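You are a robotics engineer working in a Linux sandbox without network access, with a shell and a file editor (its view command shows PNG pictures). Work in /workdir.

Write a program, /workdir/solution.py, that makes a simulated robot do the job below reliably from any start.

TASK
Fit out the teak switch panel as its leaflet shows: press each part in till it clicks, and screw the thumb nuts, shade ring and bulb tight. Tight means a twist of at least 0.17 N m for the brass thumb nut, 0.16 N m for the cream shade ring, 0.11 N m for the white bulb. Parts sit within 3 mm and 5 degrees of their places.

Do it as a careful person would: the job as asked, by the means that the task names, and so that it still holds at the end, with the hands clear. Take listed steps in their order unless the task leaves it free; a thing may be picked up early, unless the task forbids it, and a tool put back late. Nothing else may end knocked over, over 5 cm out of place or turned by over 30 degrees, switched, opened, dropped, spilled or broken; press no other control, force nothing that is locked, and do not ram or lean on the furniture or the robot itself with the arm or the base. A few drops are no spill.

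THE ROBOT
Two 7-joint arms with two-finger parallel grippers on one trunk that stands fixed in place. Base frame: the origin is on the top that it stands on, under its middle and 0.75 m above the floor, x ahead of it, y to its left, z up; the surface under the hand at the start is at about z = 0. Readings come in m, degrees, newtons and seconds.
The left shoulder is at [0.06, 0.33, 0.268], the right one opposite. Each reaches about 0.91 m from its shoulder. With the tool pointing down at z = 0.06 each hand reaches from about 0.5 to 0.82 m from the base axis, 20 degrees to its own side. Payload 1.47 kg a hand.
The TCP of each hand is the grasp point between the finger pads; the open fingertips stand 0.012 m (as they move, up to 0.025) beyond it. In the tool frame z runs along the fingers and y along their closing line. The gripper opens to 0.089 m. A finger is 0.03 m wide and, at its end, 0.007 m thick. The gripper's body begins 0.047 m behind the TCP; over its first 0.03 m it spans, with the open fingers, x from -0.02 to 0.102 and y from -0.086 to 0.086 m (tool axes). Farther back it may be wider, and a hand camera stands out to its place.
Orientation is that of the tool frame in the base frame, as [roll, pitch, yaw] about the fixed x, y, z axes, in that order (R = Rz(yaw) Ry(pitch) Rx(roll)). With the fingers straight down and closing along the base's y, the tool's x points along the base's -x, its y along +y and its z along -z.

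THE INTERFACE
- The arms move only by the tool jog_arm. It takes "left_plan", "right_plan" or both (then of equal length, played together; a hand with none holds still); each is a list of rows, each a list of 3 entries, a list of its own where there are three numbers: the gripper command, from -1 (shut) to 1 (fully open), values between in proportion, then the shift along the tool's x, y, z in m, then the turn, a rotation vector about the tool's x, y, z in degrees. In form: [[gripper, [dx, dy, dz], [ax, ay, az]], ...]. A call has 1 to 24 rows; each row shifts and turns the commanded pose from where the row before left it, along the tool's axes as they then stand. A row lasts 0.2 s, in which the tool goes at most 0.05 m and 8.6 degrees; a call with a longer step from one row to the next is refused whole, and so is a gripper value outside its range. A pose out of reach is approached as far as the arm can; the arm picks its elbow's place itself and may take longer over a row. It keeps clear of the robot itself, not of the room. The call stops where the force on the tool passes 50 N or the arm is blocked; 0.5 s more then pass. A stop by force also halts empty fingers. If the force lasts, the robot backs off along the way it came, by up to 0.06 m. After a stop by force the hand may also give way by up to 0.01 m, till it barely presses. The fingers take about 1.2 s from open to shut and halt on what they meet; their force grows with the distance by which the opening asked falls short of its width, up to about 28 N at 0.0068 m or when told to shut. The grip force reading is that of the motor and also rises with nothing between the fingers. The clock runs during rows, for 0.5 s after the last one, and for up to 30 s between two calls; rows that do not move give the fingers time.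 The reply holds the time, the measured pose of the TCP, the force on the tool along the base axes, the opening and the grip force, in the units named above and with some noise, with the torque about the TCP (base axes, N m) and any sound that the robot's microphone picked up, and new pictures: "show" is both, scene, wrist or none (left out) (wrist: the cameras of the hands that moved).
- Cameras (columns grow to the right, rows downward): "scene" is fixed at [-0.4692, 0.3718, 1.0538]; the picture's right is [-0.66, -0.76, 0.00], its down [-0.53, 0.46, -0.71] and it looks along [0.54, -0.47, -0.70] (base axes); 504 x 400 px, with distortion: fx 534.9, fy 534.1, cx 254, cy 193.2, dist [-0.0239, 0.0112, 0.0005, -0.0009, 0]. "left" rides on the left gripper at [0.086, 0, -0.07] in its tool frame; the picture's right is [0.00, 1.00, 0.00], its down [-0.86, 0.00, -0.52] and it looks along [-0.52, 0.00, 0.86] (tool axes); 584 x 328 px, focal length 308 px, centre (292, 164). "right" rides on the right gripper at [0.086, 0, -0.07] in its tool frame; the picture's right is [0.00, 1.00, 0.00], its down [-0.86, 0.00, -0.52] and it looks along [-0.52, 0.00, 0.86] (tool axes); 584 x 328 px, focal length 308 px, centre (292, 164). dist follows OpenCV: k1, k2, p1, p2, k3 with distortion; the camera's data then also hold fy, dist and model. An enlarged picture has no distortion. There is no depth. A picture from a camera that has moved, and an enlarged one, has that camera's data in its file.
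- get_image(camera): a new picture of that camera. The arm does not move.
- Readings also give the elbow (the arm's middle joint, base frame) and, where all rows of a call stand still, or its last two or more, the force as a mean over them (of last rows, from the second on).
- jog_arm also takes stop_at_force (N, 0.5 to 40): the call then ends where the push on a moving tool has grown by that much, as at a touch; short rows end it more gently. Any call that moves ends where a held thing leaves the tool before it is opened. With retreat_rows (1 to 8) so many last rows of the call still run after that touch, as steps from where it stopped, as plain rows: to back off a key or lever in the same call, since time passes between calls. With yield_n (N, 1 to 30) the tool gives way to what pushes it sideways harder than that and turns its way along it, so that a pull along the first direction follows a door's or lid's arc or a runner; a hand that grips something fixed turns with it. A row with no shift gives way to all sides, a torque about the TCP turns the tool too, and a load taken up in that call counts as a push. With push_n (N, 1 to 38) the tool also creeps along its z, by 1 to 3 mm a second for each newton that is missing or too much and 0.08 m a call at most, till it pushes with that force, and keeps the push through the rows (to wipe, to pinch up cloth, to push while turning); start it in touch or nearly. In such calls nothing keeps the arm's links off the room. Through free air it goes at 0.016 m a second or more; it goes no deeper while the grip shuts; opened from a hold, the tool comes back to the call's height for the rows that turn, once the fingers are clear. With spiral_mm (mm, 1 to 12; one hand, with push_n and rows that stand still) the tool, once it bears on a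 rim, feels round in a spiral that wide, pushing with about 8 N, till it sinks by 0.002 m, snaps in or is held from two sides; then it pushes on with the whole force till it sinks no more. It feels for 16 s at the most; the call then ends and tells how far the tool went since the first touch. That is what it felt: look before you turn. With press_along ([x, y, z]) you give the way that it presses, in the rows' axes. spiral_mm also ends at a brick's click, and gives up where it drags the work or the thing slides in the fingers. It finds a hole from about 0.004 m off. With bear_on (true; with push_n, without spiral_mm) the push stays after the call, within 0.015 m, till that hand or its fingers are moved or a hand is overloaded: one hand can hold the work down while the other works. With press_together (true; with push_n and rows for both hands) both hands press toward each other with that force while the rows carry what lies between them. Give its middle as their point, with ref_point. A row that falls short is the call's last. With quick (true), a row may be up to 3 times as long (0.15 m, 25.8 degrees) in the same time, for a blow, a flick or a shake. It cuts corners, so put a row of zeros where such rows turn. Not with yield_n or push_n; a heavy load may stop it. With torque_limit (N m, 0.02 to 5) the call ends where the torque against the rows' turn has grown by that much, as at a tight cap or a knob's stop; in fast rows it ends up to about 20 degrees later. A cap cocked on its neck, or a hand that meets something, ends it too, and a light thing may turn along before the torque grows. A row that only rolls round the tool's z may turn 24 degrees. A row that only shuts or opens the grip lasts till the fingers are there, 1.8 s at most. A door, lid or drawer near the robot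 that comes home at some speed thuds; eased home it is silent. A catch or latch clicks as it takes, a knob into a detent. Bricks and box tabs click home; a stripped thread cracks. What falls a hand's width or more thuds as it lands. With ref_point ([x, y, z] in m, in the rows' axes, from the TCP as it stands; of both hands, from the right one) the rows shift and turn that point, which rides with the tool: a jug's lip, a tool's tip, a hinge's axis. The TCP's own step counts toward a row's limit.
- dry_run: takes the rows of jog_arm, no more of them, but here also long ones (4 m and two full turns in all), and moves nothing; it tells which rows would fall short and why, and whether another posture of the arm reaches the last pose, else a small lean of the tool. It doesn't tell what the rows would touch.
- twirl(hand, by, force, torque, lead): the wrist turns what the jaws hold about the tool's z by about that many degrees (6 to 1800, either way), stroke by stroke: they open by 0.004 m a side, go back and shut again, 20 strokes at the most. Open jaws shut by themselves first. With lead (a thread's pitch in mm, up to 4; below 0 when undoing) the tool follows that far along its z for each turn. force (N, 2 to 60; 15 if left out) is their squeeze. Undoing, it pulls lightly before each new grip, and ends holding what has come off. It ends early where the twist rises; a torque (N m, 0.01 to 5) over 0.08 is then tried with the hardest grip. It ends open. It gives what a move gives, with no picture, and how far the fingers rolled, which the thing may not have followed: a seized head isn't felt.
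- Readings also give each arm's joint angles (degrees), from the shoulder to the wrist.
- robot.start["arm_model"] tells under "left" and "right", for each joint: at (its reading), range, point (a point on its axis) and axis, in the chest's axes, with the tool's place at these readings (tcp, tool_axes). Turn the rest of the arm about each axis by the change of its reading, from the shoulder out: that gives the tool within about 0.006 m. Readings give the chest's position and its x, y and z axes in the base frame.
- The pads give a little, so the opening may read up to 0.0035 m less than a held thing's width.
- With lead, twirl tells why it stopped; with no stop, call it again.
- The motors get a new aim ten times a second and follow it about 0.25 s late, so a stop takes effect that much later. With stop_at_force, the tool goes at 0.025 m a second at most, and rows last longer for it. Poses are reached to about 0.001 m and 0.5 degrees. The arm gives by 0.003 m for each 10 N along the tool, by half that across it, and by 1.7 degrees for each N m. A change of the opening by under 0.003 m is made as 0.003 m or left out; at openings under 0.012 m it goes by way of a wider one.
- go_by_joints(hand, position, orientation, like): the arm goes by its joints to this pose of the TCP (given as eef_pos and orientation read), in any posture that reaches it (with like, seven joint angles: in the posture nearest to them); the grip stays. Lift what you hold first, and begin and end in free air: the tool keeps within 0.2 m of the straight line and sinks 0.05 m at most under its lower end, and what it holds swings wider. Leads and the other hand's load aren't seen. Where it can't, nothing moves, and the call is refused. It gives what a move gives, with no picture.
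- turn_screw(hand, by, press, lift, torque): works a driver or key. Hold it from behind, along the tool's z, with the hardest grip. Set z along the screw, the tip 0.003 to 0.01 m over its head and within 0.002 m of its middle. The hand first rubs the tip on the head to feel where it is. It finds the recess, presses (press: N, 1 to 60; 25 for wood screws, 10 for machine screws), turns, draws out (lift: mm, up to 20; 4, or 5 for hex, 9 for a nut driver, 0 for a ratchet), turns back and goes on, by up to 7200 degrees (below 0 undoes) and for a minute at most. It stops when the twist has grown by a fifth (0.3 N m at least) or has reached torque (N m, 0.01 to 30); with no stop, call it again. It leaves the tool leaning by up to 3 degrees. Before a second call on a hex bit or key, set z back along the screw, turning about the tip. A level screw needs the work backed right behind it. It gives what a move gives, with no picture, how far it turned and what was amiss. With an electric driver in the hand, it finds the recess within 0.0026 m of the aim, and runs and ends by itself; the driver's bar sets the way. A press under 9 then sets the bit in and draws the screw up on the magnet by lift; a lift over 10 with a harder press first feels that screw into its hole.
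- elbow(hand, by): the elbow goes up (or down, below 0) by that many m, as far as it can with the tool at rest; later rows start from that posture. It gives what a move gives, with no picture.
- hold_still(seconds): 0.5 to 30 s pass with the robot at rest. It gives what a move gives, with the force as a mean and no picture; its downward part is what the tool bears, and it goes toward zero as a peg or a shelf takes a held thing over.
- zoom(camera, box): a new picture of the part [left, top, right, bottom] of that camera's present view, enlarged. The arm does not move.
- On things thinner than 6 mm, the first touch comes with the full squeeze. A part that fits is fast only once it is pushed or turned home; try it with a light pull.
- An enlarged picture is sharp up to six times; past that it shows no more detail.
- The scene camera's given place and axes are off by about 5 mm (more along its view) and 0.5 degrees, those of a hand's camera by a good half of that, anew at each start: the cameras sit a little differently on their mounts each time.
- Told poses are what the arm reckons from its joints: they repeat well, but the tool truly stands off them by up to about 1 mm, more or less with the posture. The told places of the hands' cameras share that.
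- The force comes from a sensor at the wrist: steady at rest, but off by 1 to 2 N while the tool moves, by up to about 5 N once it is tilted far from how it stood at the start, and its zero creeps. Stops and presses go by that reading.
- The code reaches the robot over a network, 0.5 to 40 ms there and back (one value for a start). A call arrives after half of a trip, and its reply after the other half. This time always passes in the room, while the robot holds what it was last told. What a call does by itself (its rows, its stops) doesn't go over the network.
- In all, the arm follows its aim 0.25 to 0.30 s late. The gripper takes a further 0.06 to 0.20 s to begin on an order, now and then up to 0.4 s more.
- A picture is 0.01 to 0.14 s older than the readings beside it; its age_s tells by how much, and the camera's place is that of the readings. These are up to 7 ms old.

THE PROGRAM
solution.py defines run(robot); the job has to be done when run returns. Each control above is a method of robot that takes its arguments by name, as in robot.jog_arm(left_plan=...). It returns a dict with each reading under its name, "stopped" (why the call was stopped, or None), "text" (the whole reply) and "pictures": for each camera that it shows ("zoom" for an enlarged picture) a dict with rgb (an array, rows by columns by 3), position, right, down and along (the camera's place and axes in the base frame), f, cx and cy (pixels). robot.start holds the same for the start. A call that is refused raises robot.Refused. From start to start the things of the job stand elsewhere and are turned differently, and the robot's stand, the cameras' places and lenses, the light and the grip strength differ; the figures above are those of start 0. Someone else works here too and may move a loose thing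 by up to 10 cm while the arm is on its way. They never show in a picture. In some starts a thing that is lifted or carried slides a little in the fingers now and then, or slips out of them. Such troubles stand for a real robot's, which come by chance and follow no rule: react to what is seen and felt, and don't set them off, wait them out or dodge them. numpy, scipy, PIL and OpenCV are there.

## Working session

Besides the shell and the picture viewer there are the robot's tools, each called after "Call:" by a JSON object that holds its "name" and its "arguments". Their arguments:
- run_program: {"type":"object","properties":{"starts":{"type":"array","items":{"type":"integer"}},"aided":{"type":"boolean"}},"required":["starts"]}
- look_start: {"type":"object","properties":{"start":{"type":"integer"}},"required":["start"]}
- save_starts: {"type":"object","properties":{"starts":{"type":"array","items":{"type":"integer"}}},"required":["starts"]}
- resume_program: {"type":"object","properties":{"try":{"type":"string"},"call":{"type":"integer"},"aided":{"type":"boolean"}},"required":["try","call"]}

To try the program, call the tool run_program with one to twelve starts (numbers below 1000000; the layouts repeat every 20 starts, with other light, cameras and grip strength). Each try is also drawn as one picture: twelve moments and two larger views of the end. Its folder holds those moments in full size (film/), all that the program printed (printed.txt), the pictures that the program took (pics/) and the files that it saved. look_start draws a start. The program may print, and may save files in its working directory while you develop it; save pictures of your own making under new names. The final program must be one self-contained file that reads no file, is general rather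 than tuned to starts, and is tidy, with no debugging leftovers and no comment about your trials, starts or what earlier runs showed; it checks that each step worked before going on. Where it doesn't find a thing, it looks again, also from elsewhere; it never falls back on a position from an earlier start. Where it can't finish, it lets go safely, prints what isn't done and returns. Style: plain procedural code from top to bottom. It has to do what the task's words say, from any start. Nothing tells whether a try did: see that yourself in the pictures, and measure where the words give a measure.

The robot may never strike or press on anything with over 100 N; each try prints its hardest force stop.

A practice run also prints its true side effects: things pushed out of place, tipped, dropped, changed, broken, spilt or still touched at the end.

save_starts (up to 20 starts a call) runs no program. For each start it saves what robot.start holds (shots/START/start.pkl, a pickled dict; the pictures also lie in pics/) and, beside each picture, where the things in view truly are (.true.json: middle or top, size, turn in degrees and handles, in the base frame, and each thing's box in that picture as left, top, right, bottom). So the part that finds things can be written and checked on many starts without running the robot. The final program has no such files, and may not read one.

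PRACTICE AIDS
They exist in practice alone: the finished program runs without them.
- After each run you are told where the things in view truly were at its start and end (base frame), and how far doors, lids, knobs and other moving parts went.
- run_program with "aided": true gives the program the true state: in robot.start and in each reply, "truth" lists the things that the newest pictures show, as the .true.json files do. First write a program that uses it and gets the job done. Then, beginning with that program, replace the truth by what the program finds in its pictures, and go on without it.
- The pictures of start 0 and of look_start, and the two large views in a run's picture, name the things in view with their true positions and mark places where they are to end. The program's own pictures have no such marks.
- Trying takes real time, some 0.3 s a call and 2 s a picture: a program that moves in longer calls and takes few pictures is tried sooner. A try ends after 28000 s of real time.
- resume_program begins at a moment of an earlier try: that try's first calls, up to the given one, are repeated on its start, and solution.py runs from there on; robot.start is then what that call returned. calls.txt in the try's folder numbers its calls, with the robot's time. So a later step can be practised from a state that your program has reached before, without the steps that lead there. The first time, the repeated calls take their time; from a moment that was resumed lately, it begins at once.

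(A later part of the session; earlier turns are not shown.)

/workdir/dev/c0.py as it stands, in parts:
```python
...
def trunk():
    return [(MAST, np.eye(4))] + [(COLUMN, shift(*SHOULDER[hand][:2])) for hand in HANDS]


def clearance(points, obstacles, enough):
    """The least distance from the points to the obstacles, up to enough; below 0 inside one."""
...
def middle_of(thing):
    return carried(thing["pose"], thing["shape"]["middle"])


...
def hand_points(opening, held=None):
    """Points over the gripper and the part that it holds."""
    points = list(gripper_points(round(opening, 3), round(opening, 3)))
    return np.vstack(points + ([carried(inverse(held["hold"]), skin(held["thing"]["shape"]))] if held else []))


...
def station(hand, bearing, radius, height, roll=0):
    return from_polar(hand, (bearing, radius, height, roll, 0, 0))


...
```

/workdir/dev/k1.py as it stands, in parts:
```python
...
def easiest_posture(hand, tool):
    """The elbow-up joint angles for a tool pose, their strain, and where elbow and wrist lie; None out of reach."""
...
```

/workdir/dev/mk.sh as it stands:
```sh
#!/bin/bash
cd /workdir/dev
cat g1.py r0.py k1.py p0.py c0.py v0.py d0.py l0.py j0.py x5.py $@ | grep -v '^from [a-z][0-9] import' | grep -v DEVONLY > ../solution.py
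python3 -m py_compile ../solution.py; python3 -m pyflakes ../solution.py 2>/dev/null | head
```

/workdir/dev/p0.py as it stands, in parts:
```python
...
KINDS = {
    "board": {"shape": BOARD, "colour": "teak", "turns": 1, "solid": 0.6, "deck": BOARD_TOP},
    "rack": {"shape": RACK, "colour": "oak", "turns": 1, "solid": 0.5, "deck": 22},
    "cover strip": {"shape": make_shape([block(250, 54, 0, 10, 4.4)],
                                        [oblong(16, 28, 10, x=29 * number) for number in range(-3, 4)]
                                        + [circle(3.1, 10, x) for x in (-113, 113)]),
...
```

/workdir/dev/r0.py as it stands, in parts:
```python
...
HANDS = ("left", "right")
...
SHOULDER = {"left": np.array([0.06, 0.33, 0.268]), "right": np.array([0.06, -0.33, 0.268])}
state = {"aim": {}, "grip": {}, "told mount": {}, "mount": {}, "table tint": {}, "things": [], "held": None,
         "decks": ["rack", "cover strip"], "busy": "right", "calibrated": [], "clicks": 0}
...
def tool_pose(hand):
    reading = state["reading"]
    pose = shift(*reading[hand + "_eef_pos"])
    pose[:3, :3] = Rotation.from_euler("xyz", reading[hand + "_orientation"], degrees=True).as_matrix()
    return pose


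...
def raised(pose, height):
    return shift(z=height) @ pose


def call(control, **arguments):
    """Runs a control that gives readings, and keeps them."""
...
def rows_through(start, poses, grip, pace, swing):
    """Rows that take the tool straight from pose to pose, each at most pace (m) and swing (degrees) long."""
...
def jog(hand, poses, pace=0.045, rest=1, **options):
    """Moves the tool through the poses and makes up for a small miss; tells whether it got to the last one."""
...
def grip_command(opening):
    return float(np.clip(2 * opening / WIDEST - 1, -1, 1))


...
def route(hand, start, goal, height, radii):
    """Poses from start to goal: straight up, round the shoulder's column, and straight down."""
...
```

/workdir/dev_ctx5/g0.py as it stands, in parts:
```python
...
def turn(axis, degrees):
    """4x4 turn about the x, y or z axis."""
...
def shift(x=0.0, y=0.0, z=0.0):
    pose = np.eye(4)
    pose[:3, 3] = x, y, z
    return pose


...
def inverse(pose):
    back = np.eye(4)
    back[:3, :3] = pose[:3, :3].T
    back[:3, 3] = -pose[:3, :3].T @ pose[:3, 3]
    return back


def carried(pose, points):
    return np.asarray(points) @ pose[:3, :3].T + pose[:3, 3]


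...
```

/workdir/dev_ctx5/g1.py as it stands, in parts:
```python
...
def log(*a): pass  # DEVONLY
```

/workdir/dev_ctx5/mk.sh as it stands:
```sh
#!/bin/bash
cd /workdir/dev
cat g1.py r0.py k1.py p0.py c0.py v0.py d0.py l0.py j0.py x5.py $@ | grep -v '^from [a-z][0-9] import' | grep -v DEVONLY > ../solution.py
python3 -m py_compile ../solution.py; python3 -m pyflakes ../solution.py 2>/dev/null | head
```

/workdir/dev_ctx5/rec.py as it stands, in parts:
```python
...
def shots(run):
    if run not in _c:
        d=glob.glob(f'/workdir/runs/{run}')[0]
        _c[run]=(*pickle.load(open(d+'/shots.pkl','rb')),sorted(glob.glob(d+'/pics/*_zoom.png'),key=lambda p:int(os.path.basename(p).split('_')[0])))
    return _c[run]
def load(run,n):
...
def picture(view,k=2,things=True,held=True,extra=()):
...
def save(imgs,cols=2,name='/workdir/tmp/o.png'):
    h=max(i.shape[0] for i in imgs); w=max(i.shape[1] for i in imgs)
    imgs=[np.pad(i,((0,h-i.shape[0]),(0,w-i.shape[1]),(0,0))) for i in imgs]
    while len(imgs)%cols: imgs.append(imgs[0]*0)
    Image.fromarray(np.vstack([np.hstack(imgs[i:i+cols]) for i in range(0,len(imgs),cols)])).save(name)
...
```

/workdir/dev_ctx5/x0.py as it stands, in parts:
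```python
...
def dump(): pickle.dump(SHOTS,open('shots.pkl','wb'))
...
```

```bash
cd /workdir/dev; python3 - <<'E'
from rec import *
out=[]
S=shots('026_start2')[0]
for n in (101,102,103):
    v=load('026_start2',n)
    print(n,[ (t['name'],np.round(t['centre'],4),t.get('tilt'),t.get('yaw')) for t in S[n]['truth'] if 'regul' in t['name'] or 'board' in t['name']])
    if state['held']: print((v['tool']@inverse(state['held']['hold'])@shift(*state['held']['thing']['shape']['middle']))[:3,3])
    k=v['rgb'].shape[1]/584
    out.append(picture(v,2/k)[120:656,284:884])
save(out,3)
E
```

```text
101 [('teak board', array([ 0.277, -0.249,  0.034]), 0, -90.0)]
[ 0.23  -0.382  0.083]
102 [('teak board', array([ 0.277, -0.249,  0.034]), 0, -90.0)]
[ 0.232 -0.382  0.061]
103 [('teak board', array([ 0.277, -0.249,  0.034]), 0, -90.0)]
```

View /workdir/tmp/o.png

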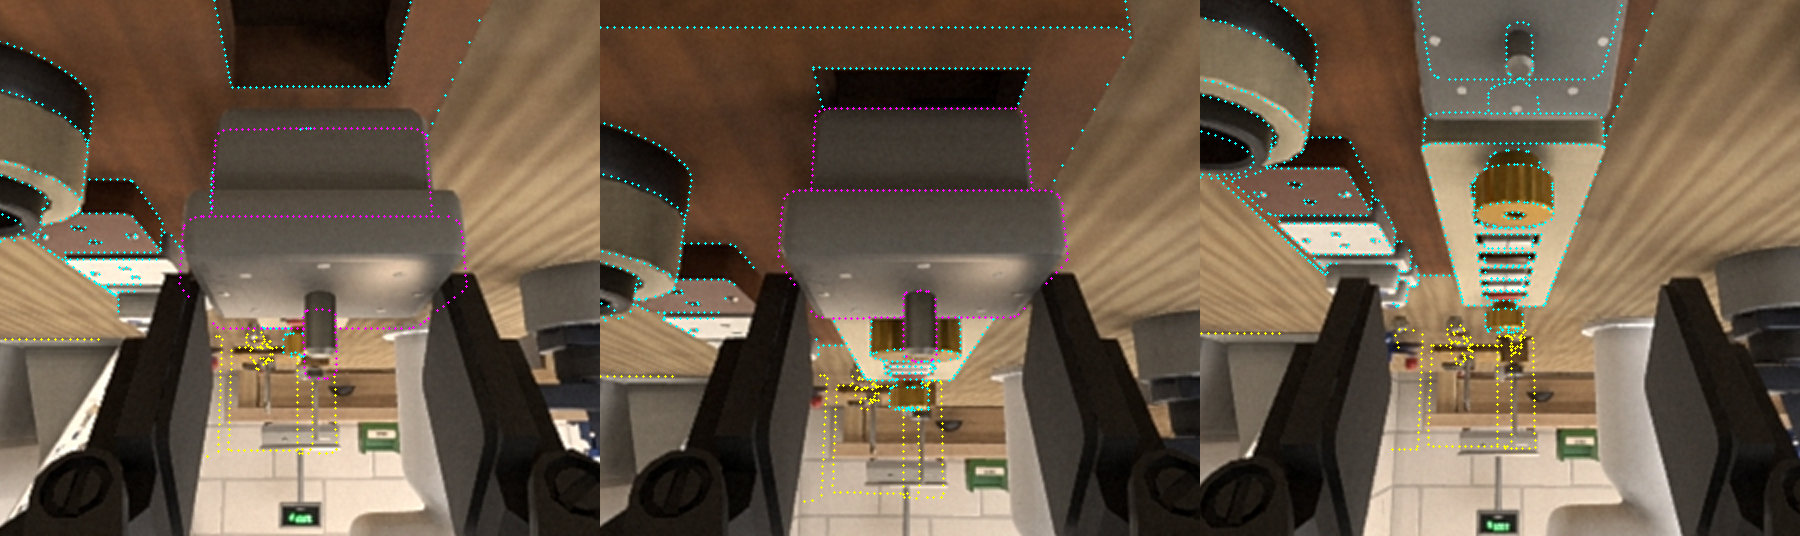

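```bash
cd /workdir/dev; f=../runs/026_start8/log.txt; sed -n "585,640p" $f | grep -v '^  t.*[0-9]   $\|SHOT\|SPOT' | cut -c1-250; echo ......;  sed -n "975,1024p" $f | grep -v '^  t.*[0-9]   $\|SHOT\|SPOT' | cut -c1-230; echo .....; sed -n "1225,1262p" $f | cut -c1-190 | uniq | head -24
```

```text
REHEARSED left -1.3 True True
AWAY night light left seat False c-1.3 w36 o52 s12/12 a0 [ 0.414 -0.162  0.041] [0.411 0.247 0.   ]
HOVER night light sure 0.75 share 0.75 [0.216 0.942 0.   ] 0.2
  t502 jog l 412.4 -162.6 56.1 | 179.9 11.8 -147.8 F 0.2 -0.4 0.4 T 0.03 0.00 0.02 g 0.0521 0.0 q 36 42 28 92 -37 56 -68 {'stop_at_force': 5}  
  t507 jog l 409.4 -18.9 110.0 | -179.4 9.0 -106.7 F 0.2 -0.3 0.1 T 0.04 0.02 0.02 g 0.0 16.2 q 23 18 27 116 -20 54 -45  STOP ['stopped in row 7 (left hand): the held thing left the tool; the commanded pose is now the measured one']
SETBACK cover strip the arm was stopped on its way
REHEARSED left 2.6 True True
AWAY night light left seat False c2.6 w36 o52 s12/12 a0 [ 0.446 -0.092  0.023] [0.442 0.247 0.013]
HOVER night light sure 0.59 share 0.70 [-0.352 -0.129  0.   ] 1.1
  t526 jog l 441.6 -94.8 39.9 | -179.9 11.8 -152.8 F 0.1 -0.1 0.3 T -0.01 0.00 0.02 g 0.0515 0.1 q 34 34 20 105 -33 44 -78 {'stop_at_force': 5}  
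HELD night light [-0.34 -0.27 -0.13] [ 0.   0.3 -0. ] 0.69 1
  t538 jog l 416.9 246.8 31.3 | -179.8 12.4 0.2 F 0.1 0.0 0.8 T 0.00 0.04 0.01 g 0.036 26.0 q 10 11 2 139 3 42 10 {'stop_at_force': 3} STOP 
DRAG cover strip [-0.01  -0.017  0.   ]
  t564 jog l 426.2 -71.2 35.2 | -179.8 0.0 -179.9 F 0.2 -0.4 0.5 T 0.03 0.00 0.00 g 0.0 19.8 q 41 30 7 111 -6 39 -129 {'stop_at_force': 4} STOP 
  t565 jog l 426.7 -71.9 35.3 | -179.7 0.1 -179.9 F -0.8 0.9 6.8 T 0.07 0.02 0.01 g 0.0 21.1 q 41 30 7 111 -6 39 -128 {'push_n': 6, 'yield_n': 1}  
  t567 jog l 417.7 -88.6 35.1 | -179.8 0.1 -179.8 F -0.3 2.3 7.7 T 0.07 0.03 0.03 g 0.0 20.7 q 42 31 8 109 -6 40 -126 {'push_n': 6}  
......
REHEARSED right 4.1 True False
REHEARSED right 4.5 True False
REHEARSED right 5.5 True False
REHEARSED right 5.6 True False
REHEARSED right 5.7 True False
REHEARSED right 6.0 True False
REHEARSED right 7.1 True False
REHEARSED right 7.5 True False
REHEARSED right 7.5 True False
REHEARSED right 7.7 True False
REHEARSED right 1.0 True True
PLAN white socket right seat False c1.0 w52 o68 s0/0 a0 [ 0.298 -0.476  0.015] [0.303 0.202 0.   ]
HOVER white socket sure 0.86 share 0.86 [0.478 1.78  0.   ] 2.0
  t1344 jog r 299.4 -474.3 42.4 | 179.9 -0.1 47.6 F 0.0 0.4 0.3 T -0.06 -0.03 -0.02 g 0.0677 0.0 q -31 -13 -0 168 0 25 -79 {'stop_at_force': 5}  
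  t1351 jog r 365.3 -21.0 139.0 | 179.6 0.3 57.5 F 0.2 0.5 0.6 T -0.06 0.00 -0.03 g 0.0175 1.6 q 3 1 43 132 -1 48 -11  STOP ['heard: thud', 'stopped in row 15 (right hand): the held thing left the tool; the commanded pose is now t
SETBACK white socket the arm was stopped on its way
LOOK white socket [ 0.365 -0.021  0.015] []
LOOK white socket [ 0.401 -0.099  0.015] [('white socket', 0.87, 1.0, [-1.0, 1.0, 0.0], []), ('regulator', 0.46, 1.0, [-52.0, 24.0, 39.0], [('white module', 0.41)])]
REHEARSED right -1.3 True True
PLAN white socket right seat False c-1.3 w46 o57 s0/0 a0 [ 0.4   -0.098  0.015] [0.345 0.16  0.   ]
.....
  t1647 jog r 345.8 160.0 42.3 | 179.8 -0.4 30.0 F 0.4 1.0 0.5 T -0.14 0.02 -0.01 g 0.0521 26.4 q 59 32 1 105 -1 42 31 {'stop_at_force': 3} STOP 
  t1648 jog r 345.9 159.9 42.3 | -179.8 -0.3 30.0 F 0.3 0.6 0.3 T -0.10 0.03 -0.01 g 0.0604 0.0 q 59 32 1 105 -1 42 30   
  t1650 jog r 345.7 159.5 102.7 | -179.7 -0.3 30.0 F 0.5 0.6 0.2 T -0.11 0.05 -0.02 g 0.0604 0.0 q 59 26 1 104 -1 50 30   
===== ('brown socket', (26, 38, 15.5)) 1650 227
  t1655 jog r 62.8 -460.9 134.1 | 179.5 -31.0 40.2 F 0.5 0.2 0.5 T -0.07 0.09 -0.01 g 0.0884 0.2 q -52 -82 -65 166 -34 96 -104   
  t1656 jog r 63.0 -461.1 134.3 | -179.9 -30.9 40.1 F 0.8 0.6 0.4 T -0.12 0.12 0.00 g 0.0884 0.2 q -51 -82 -65 165 -34 96 -103   
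  t1657 jog r 63.1 -461.1 134.3 | -179.9 -30.9 40.1 F 0.6 0.7 0.5 T -0.14 0.10 -0.02 g 0.0884 0.1 q -51 -82 -65 165 -34 96 -103   
SHOT 113
SPOT [ 0.08  -0.432  0.015] ('brown socket', 0.63)
LOOK brown socket [ 0.088 -0.436  0.015] [('brown socket', 0.63, 1.0, [-0.0, -0.0, -0.0], [])]
  t1659 jog r 62.9 -460.7 204.6 | 180.0 -30.9 40.1 F 0.4 0.8 0.3 T -0.14 0.06 -0.04 g 0.0884 0.0 q -47 -82 -52 158 -21 102 -100   
  t1660 jog r 63.5 -461.2 274.3 | 180.0 -30.9 40.1 F 0.4 0.6 0.4 T -0.12 0.05 -0.04 g 0.0884 0.0 q -42 -79 -43 148 -12 108 -96   
  t1663 go_ r 112.7 -625.8 359.4 | 179.9 0.0 -79.8 F 0.4 0.8 0.2 T -0.13 0.05 -0.01 g 0.0884 0.0 q -77 -34 -2 126 -1 88 1   
REHEARSED right 6.8 True True
PLAN brown socket right seat True c6.8 w46 o62 s32/32 a0 [ 0.088 -0.437  0.015] [ 0.32  -0.122  0.015]
  t1666 jog r 67.9 -472.4 112.7 | -179.9 31.8 -119.3 F 0.2 0.4 0.4 T -0.11 0.03 -0.01 g 0.0624 0.1 q -91 -31 -12 165 5 75 18   
  t1666 jog r 67.8 -472.4 112.5 | -179.8 32.2 -119.1 F 0.2 0.4 0.2 T -0.09 0.02 -0.01 g 0.0624 0.1 q -90 -30 -12 165 5 75 17   
SHOT 114
HOVER brown socket sure 0.64 share 0.77 [ 0.121 -0.397  0.   ] 0.0
  t1667 jog r 77.9 -454.9 75.7 | 179.8 31.9 -119.2 F 0.4 0.9 0.3 T -0.14 0.05 -0.02 g 0.0624 0.0 q -89 -28 -12 171 6 67 17   
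  t1669 jog r 86.5 -439.1 48.7 | 179.8 31.8 -119.2 F 0.4 0.6 0.3 T -0.12 0.04 -0.01 g 0.0624 0.0 q -88 -26 -12 175 7 60 17 {'stop_at_force': 5}  
  t1671 jog r 86.6 -439.2 48.7 | 179.9 31.8 -119.2 F 0.3 0.5 0.5 T -0.10 0.03 -0.01 g 0.0459 26.3 q -88 -26 -12 175 7 60 17   
  t1672 jog r 87.2 -439.7 98.2 | 179.8 31.8 -119.2 F 0.3 0.4 -0.4 T -0.08 0.03 0.00 g 0.0459 26.4 q -90 -38 -9 172 6 75 20   
  t1675 jog r 86.2 -439.7 169.1 | 179.9 31.8 -119.2 F 0.3 0.7 -0.2 T -0.12 0.03 -0.02 g 0.0459 26.4 q -90 -48 -9 165 6 92 23   
```

View /workdir/runs/026_start8/film.png

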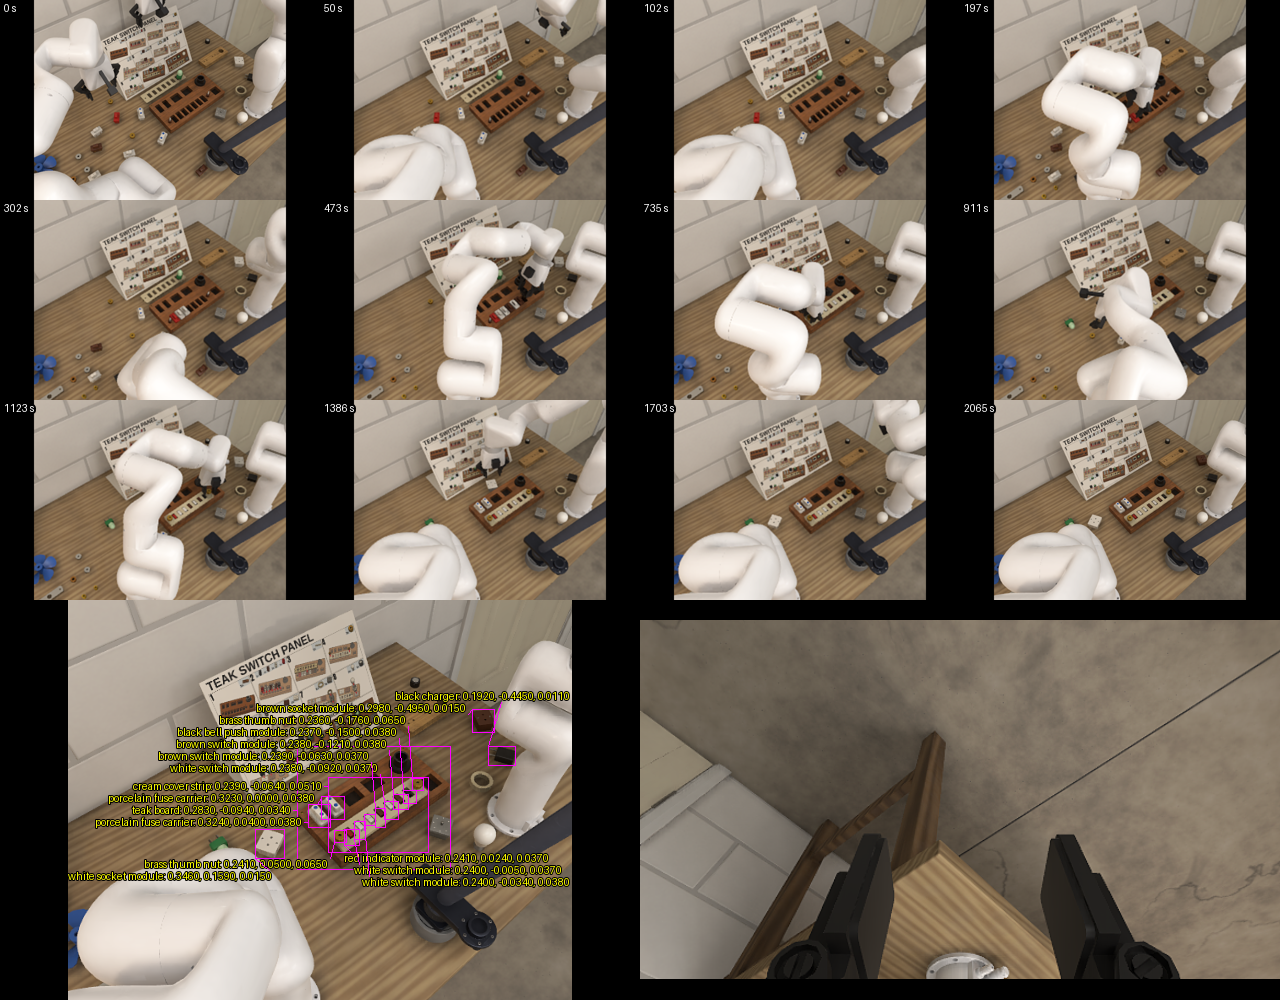

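```bash
cd /workdir/dev; f=../runs/026_start8/log.txt; sed -n "955,976p" $f | cut -c1-200 | grep -v '^  t' | head -8;  sed -n "1262,1275p" $f | cut -c1-190 | uniq | head -24; python3 - <<'E'
from rec import *
import re
L=open('/workdir/runs/026_start8/log.txt').read().split('\n')
n=[int(l.split()[1]) for l in L[:990] if l.startswith('SHOT')][-1]
v=load('026_start8',n)
for t in state['things']:
    if 'seat' not in t: print(t['kind'],middle_of(t),round(t.get('sure',0),2),round(t['pose'][2,2],1),(t['shape']['high']-t['shape']['low']) if t['kind'] not in KINDS else '')
E
```

```text
SHOT 82
BOARD [ 0.37 -0.33  0.09] 0.74
SEEN fuse carrier [(0.6, 0.83), (1.0, 0.83), (1.3, 0.83), (10.6, 0.41)]
===== ('white socket', (-38, 38, 15.5)) 1286 120
SHOT 83
SPOT [ 0.3   -0.473  0.015] ('white socket', 0.8)
LOOK white socket [ 0.299 -0.474  0.015] [('white socket', 0.8, 1.0, [-0.0, -2.0, 0.0], [])]
SETTLE 0.0043 0.3
  t1695 jog r 248.2 -486.4 134.8 | -180.0 -31.2 -120.1 F 0.5 0.4 -0.4 T -0.09 0.05 -0.04 g 0.0888 0.0 q -59 -49 49 168 5 53 94   
  t1696 jog r 248.2 -486.4 134.7 | 180.0 -31.1 -120.0 F 0.4 0.8 -0.4 T -0.14 0.03 -0.02 g 0.0888 0.1 q -59 -48 49 168 5 53 94   
SHOT 116
SPOT [ 0.24  -0.515  0.015] ('brown socket', 0.63)
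SPOT [ 0.196 -0.451  0.015] ('charger', 0.64)
SPOT [ 0.225 -0.572  0.015] None
SPOT [ 0.248 -0.572  0.015] None
SPOT [ 0.202 -0.572  0.015] None
SPOT [ 0.273 -0.572  0.015] None
SPOT [ 0.18  -0.572  0.015] None
SPOT [ 0.292 -0.572  0.015] None
LOOK brown socket [ 0.234 -0.518  0.015] [('brown socket', 0.63, 1.0, [-1.0, -1.0, -0.0], [])]
  t1703 jog r 248.6 -486.4 204.3 | 180.0 -31.1 -120.0 F 0.6 0.5 -0.4 T -0.11 0.07 -0.05 g 0.0888 0.0 q -57 -56 41 161 2 66 88   
  t1704 jog r 248.4 -486.2 275.5 | 180.0 -31.1 -120.0 F 0.5 0.9 -0.3 T -0.14 0.06 -0.02 g 0.0888 0.2 q -59 -58 35 151 -2 77 83   
stand [ 0.599 -0.097  0.13 ] 0 1.0 [0.25  0.423 0.26 ]
rack [ 0.411 -0.399  0.011] 0.75 1.0 
white module [0.291 0.56  0.022] 0.54 1.0 
bulb [0.398 0.528 0.039] 0.32 1.0 
charger [ 0.192 -0.444  0.011] 0.81 0.0 
regulator [ 0.139 -0.162  0.021] 0.57 1.0 
brown socket [ 0.088 -0.436  0.015] 0.71 1.0 
knob [ 0.521 -0.469  0.01 ] 0.75 1.0 
bulb [ 0.054 -0.2    0.039] 0.7 1.0 
fuse carrier [0.364 0.55  0.022] 0.26 1.0 
shade ring [ 0.17  -0.341  0.008] 0.8 1.0 
clutter [ 0.048 -0.578  0.015] 0 1.0 [0.156 0.006 0.03 ]
clutter [-0.012  0.583  0.015] 0 1.0 [0.012 0.072 0.03 ]
clutter [-0.005  0.67   0.015] 0 1.0 [0.015 0.036 0.03 ]
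clutter [0.207 0.638 0.08 ] 0 1.0 [0.06  0.063 0.16 ]
clutter [0.208 0.553 0.015] 0 1.0 [0.021 0.018 0.03 ]
clutter [0.291 0.623 0.015] 0 1.0 [0.03  0.045 0.03 ]
clutter [0.42  0.586 0.08 ] 0 1.0 [0.114 0.102 0.16 ]
clutter [0.583 0.638 0.08 ] 0 1.0 [0.129 0.135 0.16 ]
thumb nut [0.289 0.489 0.009] 0.35 1.0 
clutter [0.207 0.493 0.015] 0 1.0 [0.018 0.012 0.03 ]
clutter [0.211 0.442 0.015] 0 1.0 [0.009 0.012 0.03 ]
night light [0.411 0.247 0.013] 0.65 0.0 
bell module [ 0.336 -0.06   0.055] 0.49 1.0 
white socket [ 0.298 -0.476  0.015] 0.8 1.0 
```

```bash
cd /workdir/dev; f=../runs/026_start8/log.txt; sed -n "1249,1256p" $f | cut -c1-190; sed -n "1276,1292p" $f | cut -c1-150 | grep -v '^  t' ; echo; f=../runs/026_start10/log.txt; sed -n "470,481p" $f | cut -c1-290;  sed -n "1322,1362p" $f | cut -c1-190 | uniq | grep -v SPOT
```

```text
  t1676 jog r 86.8 -439.6 239.1 | 179.8 31.8 -119.2 F 0.4 0.5 -0.4 T -0.09 0.04 -0.01 g 0.0459 26.2 q -90 -50 -8 155 8 105 26   
  t1678 jog r 87.1 -439.4 308.8 | 179.9 31.8 -119.2 F 0.2 0.7 -0.2 T -0.13 0.02 -0.02 g 0.0459 26.3 q -89 -50 -8 143 9 115 28   
  t1679 go_ r 131.4 -621.2 359.8 | 179.8 0.1 -76.3 F 0.3 0.8 -0.3 T -0.14 0.02 -0.02 g 0.0459 26.4 q -74 -34 -2 126 -1 88 1   
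SETBACK brown socket there is no way for the arm
  t1683 jog r 131.4 -621.3 359.6 | 179.8 0.1 -76.4 F 0.5 1.0 -0.4 T -0.15 0.07 -0.02 g 0.0459 26.3 q -74 -34 -2 126 -1 88 1   
  t1686 jog r 236.6 -519.7 84.5 | -179.6 31.8 -59.7 F 0.2 0.8 -0.9 T -0.09 0.02 0.03 g 0.0459 26.8 q -60 0 8 143 5 68 5   
  t1687 jog r 236.6 -519.9 84.9 | -179.6 31.8 -59.7 F -0.1 0.4 -0.9 T -0.05 -0.01 0.00 g 0.0459 27.1 q -60 0 8 143 5 69 5   
SHOT 115
REHEARSED right 3.1 True True
PLAN brown socket right seat True c3.1 w46 o62 s0/0 a0 [ 0.233 -0.519  0.015] [ 0.32  -0.122  0.015]
SHOT 117
HOVER brown socket sure 0.57 share 0.57 [0.012 0.081 0.   ] 0.1
SETBACK brown socket there is no way for the arm

  t367 jog l 246.8 -259.6 122.4 | 179.9 13.3 91.5 F 0.3 -0.2 -0.4 T -0.01 0.05 -0.01 g 0.054 0.0 q -55 -53 109 99 65 61 126   
  t368 jog l 246.8 -259.5 122.3 | 179.9 13.3 91.5 F 0.3 -0.2 -0.3 T 0.00 0.04 0.00 g 0.054 0.0 q -55 -53 109 99 65 61 126   
SHOT 43
BOARD [ 0.12 -0.49  0.08] 0.68
SEEN white module [(0.4, 0.85), (0.6, 0.87), (6.4, 0.38), (11.0, 0.38)]
===== ('brown module', (28, -45, 15)) 368 84
  t370 jog l 247.2 -259.2 192.4 | 179.8 13.3 91.5 F 0.3 -0.1 -0.2 T 0.00 0.05 -0.02 g 0.0887 0.1 q -54 -49 103 95 60 68 130   
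  t370 jog l 247.2 -259.3 192.3 | 179.9 13.3 91.5 F 0.4 -0.2 -0.1 T 0.02 0.06 -0.02 g 0.0887 0.1 q -54 -49 103 95 60 68 130  STOP ['stopped in row 1 (left hand): the arm was blocked (hand on the other arm); the commanded pose is now the measured one']
  t371 jog l 247.1 -259.3 192.2 | 179.9 13.3 91.5 F 0.2 -0.2 -0.2 T 0.00 0.04 0.00 g 0.0887 0.0 q -54 -49 103 95 60 68 130  STOP ['stopped in row 1 (right hand): the arm was blocked (upper arm on the other arm); the commanded pose is now the measured one']
  t372 jog l 248.2 -259.0 194.6 | 179.8 13.5 91.5 F 0.6 -0.2 0.2 T 0.01 0.07 0.00 g 0.0887 0.0 q -54 -49 103 95 60 68 130  STOP ['stopped in row 2 (right hand): the arm was blocked (arm near the other arm); the commanded pose is now the measured one']
  t377 jog l 155.6 -78.7 151.4 | 160.2 -2.6 -102.5 F 0.7 0.5 -0.3 T -0.04 0.11 0.01 g 0.0887 0.0 q -3 8 73 127 12 59 -39   
  t380 jog l 148.8 -123.5 129.5 | 179.8 -31.2 160.1 F 0.9 0.7 0.1 T -0.03 0.11 0.04 g 0.0887 0.0 q 10 47 71 108 -18 73 -111   
BOARD [ 0.54 -0.39 -0.15] 0.75
SEEN bulb [(-0.9, 0.84), (-0.6, 0.83), (3.2, 0.39), (9.3, 0.25)]
===== ('knob', (134, -45, 45.5)) 1617 146
  t1620 jog r 171.9 -267.5 114.6 | -179.7 -46.0 -100.3 F -0.1 0.0 -0.1 T 0.01 -0.03 -0.02 g 0.0887 0.1 q -4 -46 69 162 15 82 133   
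  t1621 jog r 171.9 -267.7 114.6 | -179.8 -45.9 -100.2 F -0.3 -0.3 -0.2 T 0.02 -0.05 0.00 g 0.0887 0.0 q -4 -46 69 162 15 82 133   
SHOT 108
LOOK knob [ 0.16 -0.33  0.01] [('knob', 0.75, 1.0, [1.0, -0.0, 0.0], [])]
  t1626 jog r 171.5 -266.7 184.9 | -179.8 -45.8 -100.2 F 0.1 -0.3 -0.1 T 0.03 0.00 -0.05 g 0.0887 0.0 q 0 -54 56 156 8 95 127   
  t1627 jog r 171.8 -267.2 254.6 | -179.8 -45.8 -100.2 F 0.0 -0.2 -0.1 T 0.02 -0.02 -0.03 g 0.0887 0.0 q 9 -49 42 149 -3 105 130   
  t1628 jog r 172.6 -266.6 325.4 | -179.8 -45.8 -100.3 F 0.1 0.3 0.2 T 0.02 -0.01 -0.04 g 0.0887 0.1 q 10 -49 36 138 -9 115 127   
  t1632 go_ r 321.9 -184.2 359.8 | 179.8 0.2 29.2 F 0.1 0.2 -0.1 T -0.02 -0.02 -0.04 g 0.0887 0.0 q 29 -34 -0 126 -0 88 0   
   dry right hand would fall short: row 4, 5 (row 4: the arm would meet the robot's body; short by 0.034 m and 0.0 degrees; no clear posture reaches the last pose from here; it does with the
REHEARSED right 6.3 False False
DRAG knob [-0.014  0.024  0.   ]
  t1664 jog r 322.0 -184.1 359.7 | 179.8 0.2 29.1 F -0.3 -0.1 -0.1 T 0.02 -0.07 -0.03 g 0.0 16.4 q 29 -34 -0 126 -0 88 0   
  t1667 jog r 168.6 -329.2 77.0 | -179.4 20.0 0.1 F -0.2 -0.4 0.4 T 0.07 -0.08 -0.06 g 0.0 16.4 q 8 -50 -12 180 -9 70 6   
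  t1670 jog r 169.4 -328.9 47.6 | -179.4 19.9 0.1 F -0.6 0.3 1.7 T 0.04 -0.15 -0.04 g 0.0 16.5 q 25 -47 -39 181 -29 64 20 {'stop_at_force': 4} STOP 
  t1671 jog r 170.1 -329.4 47.4 | -179.5 19.8 0.1 F -0.1 0.4 6.5 T 0.00 -0.10 -0.04 g 0.0 16.4 q 25 -47 -39 181 -30 64 20 {'push_n': 6, 'yield_n': 1}  
  t1672 jog r 165.7 -321.9 47.3 | -179.7 19.7 0.0 F -0.5 -2.3 6.3 T -0.04 -0.14 -0.06 g 0.0 16.2 q 34 -54 -51 181 -39 70 29 {'push_n': 6}  ["right hand out of reach, approached as far as the
   dry right hand would fall short: row 1 (row 1: the arm would meet the robot's body; short by 0.039 m and 0.0 degrees; no clear posture reaches the last pose from here; it does with the to
  t1673 jog r 177.7 -320.7 83.0 | -179.7 19.7 0.0 F -1.0 -0.4 0.0 T 0.08 -0.13 -0.05 g 0.0 16.6 q 37 -59 -45 176 -32 78 30   
SETTLE 0.0028 0.0
  t1674 jog r 178.0 -320.8 83.7 | -179.7 19.7 0.0 F -0.4 -0.4 -0.2 T 0.06 -0.07 -0.06 g 0.0 16.5 q 37 -59 -45 176 -32 78 30   
  t1675 jog r 178.9 -322.5 84.6 | -179.7 19.7 0.0 F -0.4 -0.3 0.2 T 0.06 -0.09 -0.05 g 0.0 16.1 q 37 -59 -45 176 -32 78 30   
  t1676 jog r 179.6 -322.1 154.6 | -179.7 19.8 -0.1 F -0.7 -0.3 0.2 T 0.05 -0.12 -0.05 g 0.0585 0.1 q 40 -67 -36 168 -22 94 32   
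  t1678 jog r 180.0 -322.4 225.0 | -179.8 19.7 -0.1 F -0.3 0.0 -0.1 T 0.01 -0.06 -0.03 g 0.0887 0.2 q 43 -67 -29 157 -15 104 33   
  t1679 jog r 179.8 -322.4 294.5 | -179.8 19.8 -0.1 F -0.1 -0.3 0.1 T 0.05 -0.04 -0.05 g 0.0887 0.1 q 45 -64 -24 145 -10 112 34   
  t1680 go_ r 359.3 -310.3 359.7 | 180.0 0.2 3.8 F -0.7 0.0 -0.2 T 0.01 -0.13 -0.04 g 0.0887 0.1 q 4 -34 0 126 0 88 -0   
  t1684 jog r 158.7 -244.3 114.6 | -179.5 -45.9 -100.5 F -0.4 -0.2 0.2 T 0.05 -0.06 0.00 g 0.0887 0.0 q -6 -50 74 158 21 86 131   
  t1685 jog r 158.8 -244.3 114.7 | -179.5 -45.9 -100.4 F -0.2 -0.3 0.1 T 0.06 -0.04 -0.01 g 0.0887 0.0 q -6 -50 74 158 21 86 131   
SHOT 109
LOOK knob [ 0.147 -0.306  0.01 ] [('knob', 0.79, 1.0, [10.0, -18.0, 0.0], [])]
DRAG knob [-0.01   0.017  0.   ]
```

```bash
cd /workdir/dev; f=../runs/026_start4/log.txt; grep -n 'THING' $f | cut -c1-90 | grep -v clutter | awk '{printf "%s; ", $0} END{print ""}' | sed 's/[0-9]*:THING //g' | cut -c1-1500; awk '/===== \(.red/{p=1} p' $f | grep -v 'SPOT\|^  t.*   $\|SETTLE\|REHEARSED' | cut -c1-200 | uniq | head -48
```

```text
board [ 0.268 -0.022  0.034] 1.0 0.7 ; stand [ 0.614 -0.035  0.13 ] 1.0 0 [0.25  0.444 0.26 ]; rack [ 0.41  -0.35   0.011] 1.0 0.7 ; cover strip [ 0.44  -0.02   0.005] 1.0 0.86 ; white socket [ 0.29  -0.451  0.015] 1.0 0.88 ; bell module [0.337 0.302 0.022] 1.0 0.65 ; fuse carrier [0.243 0.282 0.022] 1.0 0.8 ; knob [0.289 0.476 0.01 ] 1.0 0.43 ; brown module [0.261 0.213 0.022] 1.0 0.65 ; regulator [ 0.337 -0.261  0.021] 1.0 0.66 ; brown socket [ 0.23  -0.307  0.015] 1.0 0.62 ; white module [0.291 0.608 0.022] 1.0 0.52 ; knob [0.362 0.477 0.01 ] 1.0 0.42 ; bulb [0.398 0.572 0.039] 1.0 0.36 ; white module [0.187 0.186 0.022] 1.0 0.58 ; night light [ 0.46  -0.214  0.013] 0.0 0.71 ; fuse carrier [0.167 0.413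 0.022] 1.0 0.63 ; thumb nut [0.394 0.16  0.009] 1.0 0.79 ; thumb nut [0.418 0.235 0.009] 1.0 0.8 ; white module [0.089 0.051 0.022] 1.0 0.63 ; white module [0.534 0.203 0.022] 1.0 0.79 ; brown module [0.175 0.33  0.022] 1.0 0.67 ; charger [ 0.07  -0.224  0.011] 0.0 0.87 ; bulb [ 0.514 -0.32   0.039] 1.0 0.81 ; knob [ 0.073 -0.065  0.01 ] 1.0 0.84 ; regulator [0.638 0.637 0.021] 1.0 0.4 ; red module [0.081 0.245 0.022] 1.0 0.63 ; shade ring [ 0.349 -0.35   0.008] 1.0 0.86 ; thumb nut [0.291 0.539 0.009] 1.0 0.33 ; regulator [0.593 0.637 0.021] 1.0 0.38 ; 
===== ('red module', (-117, -45, 15)) 117 42
NO VIEW there is no way for the arm
SHOT 15
LOOK red module [0.081 0.245 0.022] [('red module', 0.76, 1.0, [-0.0, -0.0, -0.0], [])]
   dry left hand would fall short: row 3, 4 (row 3: the arm would meet the robot's body; short by 0.019 m and 0.0 degrees; another posture of the arm reaches the last pose)
   dry left hand would fall short: row 5, 6 (row 5: the arm would meet the robot's body; short by 0.019 m and 0.0 degrees; another posture of the arm reaches the last pose)
   dry left hand would fall short: row 3, 4 (row 3: the arm would meet the robot's body; short by 0.019 m and 0.0 degrees; another posture of the arm reaches the last pose)
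   dry left hand would fall short: row 5, 6 (row 5: the arm would meet the robot's body; short by 0.019 m and 0.0 degrees; another posture of the arm reaches the last pose)
   dry right hand would fall short: row 7, 8 (row 7: the arm would meet the robot's body; short by 0.018 m and 0.0 degrees; no clear posture reaches the last pose from here; it does with the tool turn
   dry right hand would fall short: row 7, 8 (row 7: the arm would meet the robot's body; short by 0.016 m and 0.0 degrees; no clear posture reaches the last pose from here; it does with the tool turn
   dry right hand would fall short: row 6, 8, 9 (row 6: the arm would meet the other arm; short by 0.005 m and 0.0 degrees; no clear posture reaches the last pose from here; it does with the tool turn
   dry right hand would fall short: row 6, 8, 9 (row 6: the arm would meet the other arm; short by 0.004 m and 0.0 degrees; no clear posture reaches the last pose from here; it does with the tool turn
   dry right hand would fall short: row 6, 8, 9 (row 6: the arm would meet the other arm; short by 0.006 m and 0.0 degrees; no clear posture reaches the last pose from here; it does with the tool turn
   dry right hand would fall short: row 6, 7, 8, 9 (row 6: the arm would meet the other arm; short by 0.012 m and 1.0 degrees; no clear posture reaches the last pose from here; it does with the tool t
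   dry left hand would fall short: row 6, 7 (row 6: the arm would meet the robot's body; short by 0.011 m and 0.0 degrees; another posture of the arm reaches the last pose)
   dry left hand would fall short: row 7, 8 (row 7: the arm would meet the robot's body; short by 0.011 m and 0.0 degrees; another posture of the arm reaches the last pose)
   dry right hand would fall short: row 7, 8 (row 7: the arm would meet the robot's body; short by 0.015 m and 0.0 degrees; another posture of the arm reaches the last pose)
   dry right hand would fall short: row 8, 9 (row 8: the arm would meet the robot's body; short by 0.015 m and 0.0 degrees; another posture of the arm reaches the last pose)
PLAN red module right seat False c6.6 w24 o50 s32/32 a-15 [0.08  0.245 0.022] [0.348 0.217 0.   ]
SHOT 16
HOVER red module sure 0.61 share 0.61 [ 1.024 -1.018  0.   ] 1.7
  t238 jog r 83.4 236.3 58.0 | 179.8 32.2 -74.6 F 0.5 0.5 1.7 T -0.20 0.05 0.05 g 0.0508 0.0 q -47 -33 134 122 94 27 87 {'stop_at_force': 5}  ["right hand out of reach, approached as far as the arm ca
SETBACK red module the fingers met something at the red module
NO VIEW there is no way for the arm
SHOT 17
LOOK red module [0.081 0.244 0.022] [('red module', 0.59, 1.0, [-1.0, 0.0, 0.0], [])]
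   dry left hand would fall short: row 7, 8 (row 7: the arm would meet the robot's body; short by 0.02 m and 0.0 degrees; no clear posture reaches the last pose from here; it does with the tool turned
   dry left hand would fall short: row 7 (row 7: the arm would meet the robot's body; short by 0.007 m and 0.0 degrees; another posture of the arm reaches the last pose)
   dry left hand would fall short: row 7 (row 7: the arm would meet the robot's body; short by 0.008 m and 0.0 degrees; another posture of the arm reaches the last pose)
   dry left hand would fall short: row 8 (row 8: the arm would meet the robot's body; short by 0.034 m and 0.0 degrees; another posture of the arm reaches the last pose)
   dry left hand would fall short: row 8 (row 8: the arm would meet the robot's body; short by 0.009 m and 0.0 degrees; another posture of the arm reaches the last pose)
   dry left hand would fall short: row 8 (row 8: the arm would meet the robot's body; short by 0.008 m and 0.0 degrees; another posture of the arm reaches the last pose)
PLAN red module left seat False c4.7 w24 o50 s32/32 a-15 [0.081 0.245 0.022] [0.447 0.373 0.   ]
   dry left hand would fall short: row 7 (row 7: the arm would meet the robot's body; short by 0.007 m and 0.0 degrees; another posture of the arm reaches the last pose)
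   dry left hand would fall short: row 7 (row 7: the arm would meet the robot's body; short by 0.008 m and 0.0 degrees; another posture of the arm reaches the last pose)
   dry left hand would fall short: row 8 (row 8: the arm would meet the robot's body; short by 0.034 m and 0.0 degrees; another posture of the arm reaches the last pose)
   dry left hand would fall short: row 8 (row 8: the arm would meet the robot's body; short by 0.009 m and 0.0 degrees; another posture of the arm reaches the last pose)
   dry left hand would fall short: row 8 (row 8: the arm would meet the robot's body; short by 0.008 m and 0.0 degrees; another posture of the arm reaches the last pose)
SHOT 18
HOVER red module sure 0.72 share 0.72 [-0.692  0.577  0.   ] 3.9
  t306 jog l 86.0 226.2 77.6 | -179.8 32.0 -72.8 F 0.6 1.5 1.3 T -0.27 0.08 0.08 g 0.0508 0.1 q 26 -47 58 169 32 80 -29 {'stop_at_force': 5}  ["left hand out of reach, approached as far as the arm can
SETBACK red module the fingers met something at the red module
SHOT 19
LOOK red module [0.08  0.245 0.022] [('red module', 0.75, 1.0, [1.0, 0.0, 0.0], [])]
   dry right hand would fall short: row 7, 8 (row 7: the arm would meet the robot's body; short by 0.016 m and 0.0 degrees; no clear posture reaches the last pose from here; it does with the tool turn
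   dry right hand would fall short: row 7, 8 (row 7: the arm would meet the robot's body; short by 0.011 m and 0.0 degrees; no clear posture reaches the last pose from here; it does with the tool turn
   dry right hand would fall short: row 7, 8 (row 7: the arm would meet the robot's body; short by 0.026 m and 0.0 degrees; no clear posture reaches the last pose from here; it does with the tool turn
   dry right hand would fall short: row 8, 9 (row 8: the arm would meet the robot's body; short by 0.026 m and 0.0 degrees; no clear posture reaches the last pose from here; it does with the tool turn
```

```bash
cd /workdir/dev; f=../runs/026_start9/log.txt; awk '/===== \(.red/{p=1} p' $f | grep -v 'SPOT\|^  t.*   $\|SETTLE\|REHEARSED' | cut -c1-220 | uniq | head -14; f=../runs/026_start10/log.txt; sed -n "440,462p" $f | grep -v 'SHOT\|BOARD\|LINE\|HELD' | cut -c1-160
```

```text
===== ('red module', (-117, -45, 15)) 78 25
NO VIEW there is no way for the arm
SHOT 11
LOOK red module [ 0.012 -0.25   0.022] [('red module', 0.75, 1.0, [-2.0, -1.0, -0.0], [])]
   dry right hand would fall short: row 8, 9 (row 8: the arm would meet the robot's body; short by 0.027 m and 0.0 degrees; no clear posture reaches the last pose from here; it does with the tool turned by [
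   dry right hand would fall short: row 8, 9 (row 8: the arm would meet the robot's body; short by 0.028 m and 0.0 degrees; no clear posture reaches the last pose from here; it does with the tool turned by [
   dry right hand would fall short: row 9, 10 (row 9: the arm would meet the robot's body; short by 0.027 m and 0.0 degrees; no clear posture reaches the last pose from here; it does with the tool turned by 
   dry right hand would fall short: row 9, 10 (row 9: the arm would meet the robot's body; short by 0.023 m and 0.0 degrees; no clear posture reaches the last pose from here; it does with the tool turned by 
   dry right hand would fall short: row 9, 10 (row 9: the arm would meet the robot's body; short by 0.026 m and 0.0 degrees; no clear posture reaches the last pose from here; it does with the tool turned by 
   dry right hand would fall short: row 9, 10 (row 9: the arm would meet the robot's body; short by 0.028 m and 0.0 degrees; no clear posture reaches the last pose from here; it does with the tool turned by 
   dry right hand would fall short: row 8, 9 (row 8: the arm would meet the robot's body; short by 0.034 m and 0.0 degrees; no clear posture reaches the last pose from here; it does with the tool turned by [
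   dry right hand would fall short: row 8, 9 (row 8: the arm would meet the robot's body; short by 0.033 m and 0.0 degrees; no clear posture reaches the last pose from here; it does with the tool turned by [
   dry right hand would fall short: row 9, 10 (row 9: the arm would meet the robot's body; short by 0.026 m and 0.0 degrees; no clear posture reaches the last pose from here; it does with the tool turned by 
   dry right hand would fall short: row 9, 10 (row 9: the arm would meet the robot's body; short by 0.027 m and 0.0 degrees; no clear posture reaches the last pose from here; it does with the tool turned by 
PLAN white module left seat True c2.9 w46 o62 s12/12 a0 [0.192 0.188 0.022] [ 0.247 -0.258  0.015]
  t342 jog l 201.5 177.6 119.1 | -179.9 11.5 -49.4 F 0.7 0.3 0.3 T -0.04 0.09 0.01 g 0.062 0.0 q -4 -55 52 163 38 75 -36   
  t342 jog l 201.6 177.5 119.2 | -180.0 11.5 -49.4 F 0.7 0.3 0.3 T -0.03 0.10 0.01 g 0.062 0.2 q -4 -55 52 163 38 75 -36   
HOVER white module sure 0.59 share 0.72 [0.014 0.165 0.   ] 0.3
  t343 jog l 195.1 185.4 79.1 | -180.0 12.4 -49.5 F 0.3 0.7 0.4 T -0.07 0.03 0.01 g 0.062 0.0 q -4 -51 60 167 43 68 -37   
  t346 jog l 191.0 189.6 47.2 | -180.0 12.3 -49.5 F 0.3 0.3 0.4 T -0.03 0.04 0.01 g 0.062 0.1 q 7 -34 50 172 34 50 -26 {'stop_at_force': 5}  
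  t347 jog l 190.9 189.6 47.2 | -180.0 12.3 -49.5 F 0.3 0.3 0.8 T -0.02 0.03 0.01 g 0.046 21.6 q 7 -34 50 172 34 50 -26   
  t349 jog l 191.0 189.9 98.0 | -180.0 12.3 -49.4 F 0.4 0.5 0.1 T -0.06 0.06 0.01 g 0.046 22.0 q 10 -46 42 168 29 66 -26   
  t354 jog l 245.6 -259.2 109.0 | -179.5 12.0 91.6 F 0.3 -0.1 -0.3 T -0.02 0.04 -0.01 g 0.046 22.1 q -56 -56 109 98 67 63 126   
  t354 jog l 245.8 -259.2 108.9 | -179.5 11.9 91.6 F 0.3 0.0 -0.4 T -0.02 0.04 -0.01 g 0.046 21.5 q -56 -56 109 98 67 63 126   
  t356 jog l 246.7 -260.1 86.6 | 179.8 12.1 91.9 F 0.5 -0.3 -0.3 T 0.01 0.07 -0.01 g 0.046 21.3 q -57 -57 112 98 68 60 125   
  t357 jog l 246.9 -260.0 86.4 | 179.8 12.1 91.9 F 0.4 -0.2 -0.2 T 0.01 0.06 -0.01 g 0.046 21.5 q -57 -57 112 98 68 60 125   
  t359 jog l 246.4 -259.5 71.8 | -180.0 12.7 91.4 F 0.0 -0.6 -2.9 T 0.01 0.08 -0.01 g 0.046 21.2 q -57 -58 113 99 70 58 123 {'stop_at_force': 7.0} STOP 
  t361 jog l 246.9 -259.6 67.7 | -180.0 12.9 91.7 F -1.1 1.4 10.8 T 0.09 0.10 0.00 g 0.046 21.9 q -57 -58 113 99 71 58 123 {'push_n': 12, 'yield_n': 1}  
```

```bash
cd /workdir/dev; grep -n ' 35[3-6]\.[0-9] s' ../runs/026_start10/calls.txt | head; cat > x6.py <<'E'
import re
def run(robot):
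    state.update(robot=robot, reading=robot.start)
    for hand in HANDS:
        state["aim"][hand], state["grip"][hand] = tool_pose(hand), -1.0
    state["grip"]["right"]=1.0
    log(state["reading"]["left_elbow"],easiest_posture("left",tool_pose("left")))
    t0=time.time()
    for by in (0.05,0.05,0.1):
        r=call("elbow",hand="left",by=by); log(r["left_elbow"])
    log(time.time()-t0)
    def goj(hand,pose):
        try:
            call("go_by_joints", hand=hand, position=pose[:3, 3].tolist(), like=easiest_posture(hand, pose)["joints"].tolist(),
             orientation=Rotation.from_matrix(pose[:3, :3]).as_euler("xyz", degrees=True).tolist())
        except robot.Refused as e: log("REFUSED",e)
    jog("left",[raised(tool_pose("left"),0.1)])
    rng=np.random.default_rng(0); data=[]
    def probe(hand,count,bearings):
        n=0; t0=time.time()
        while n<count:
            r=rng.uniform(0.07,0.15); b=rng.uniform(*bearings); z=rng.uniform(0.025,0.07)
            lean=rng.uniform(0,56); dirn=b+rng.uniform(-100,100)
            tool=shift(*SHOULDER["right"][:2],z)@turn("z",b)@shift(r)@turn("z",dirn-b)@turn("y",lean)@turn("z",rng.choice([0,180])+rng.uniform(-1,1)*(8 if lean>25 else 90))@turn("x",180)
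            op=rng.choice([0.0,0.04,0.06])
            p=easiest_posture(hand,tool)
            if p is None or p["strain"]>5: continue
            c=clearance(carried(tool,hand_points(op)),trunk(),0.1)
            if c<-0.005 or c>0.05: continue
            via=shift(*(turn("z",b)[:3,0]*0.09+[0,0,0.06]))@tool
            poses=route(hand,state["aim"][hand],via,0.15,(0.24,0.42))+[tool]
            rows=rows_through(state["aim"][hand],poses,grip_command(op),1.0,170)
            try: t=robot.dry_run(**{hand+"_plan":rows})["text"]
            except robot.Refused as e: continue
            data.append((hand,tool,op,len(rows),t)); n+=1
        log(hand,count,time.time()-t0)
    goj("left",station("left",-50,0.4,0.25,0))
    probe("left",120,(-10,130))
    goj("left",station("left",20,0.4,0.3,0)); goj("left",station("left",90,0.5,0.3,0))
    goj("right",station("right",-70,0.4,0.3,0)); goj("right",station("right",0,0.33,0.25,0))
    probe("right",200,(-130,130))
    pickle.dump(data,open('probe.pkl','wb'))
E
./mk.sh x6.py
```

```text
296:296 353.8 s jog_arm
297:297 354.5 s jog_arm
298:298 354.6 s zoom
299:299 354.8 s dry_run
300:300 356.1 s jog_arm
301:301 356.9 s jog_arm
302:302 356.9 s zoom
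```

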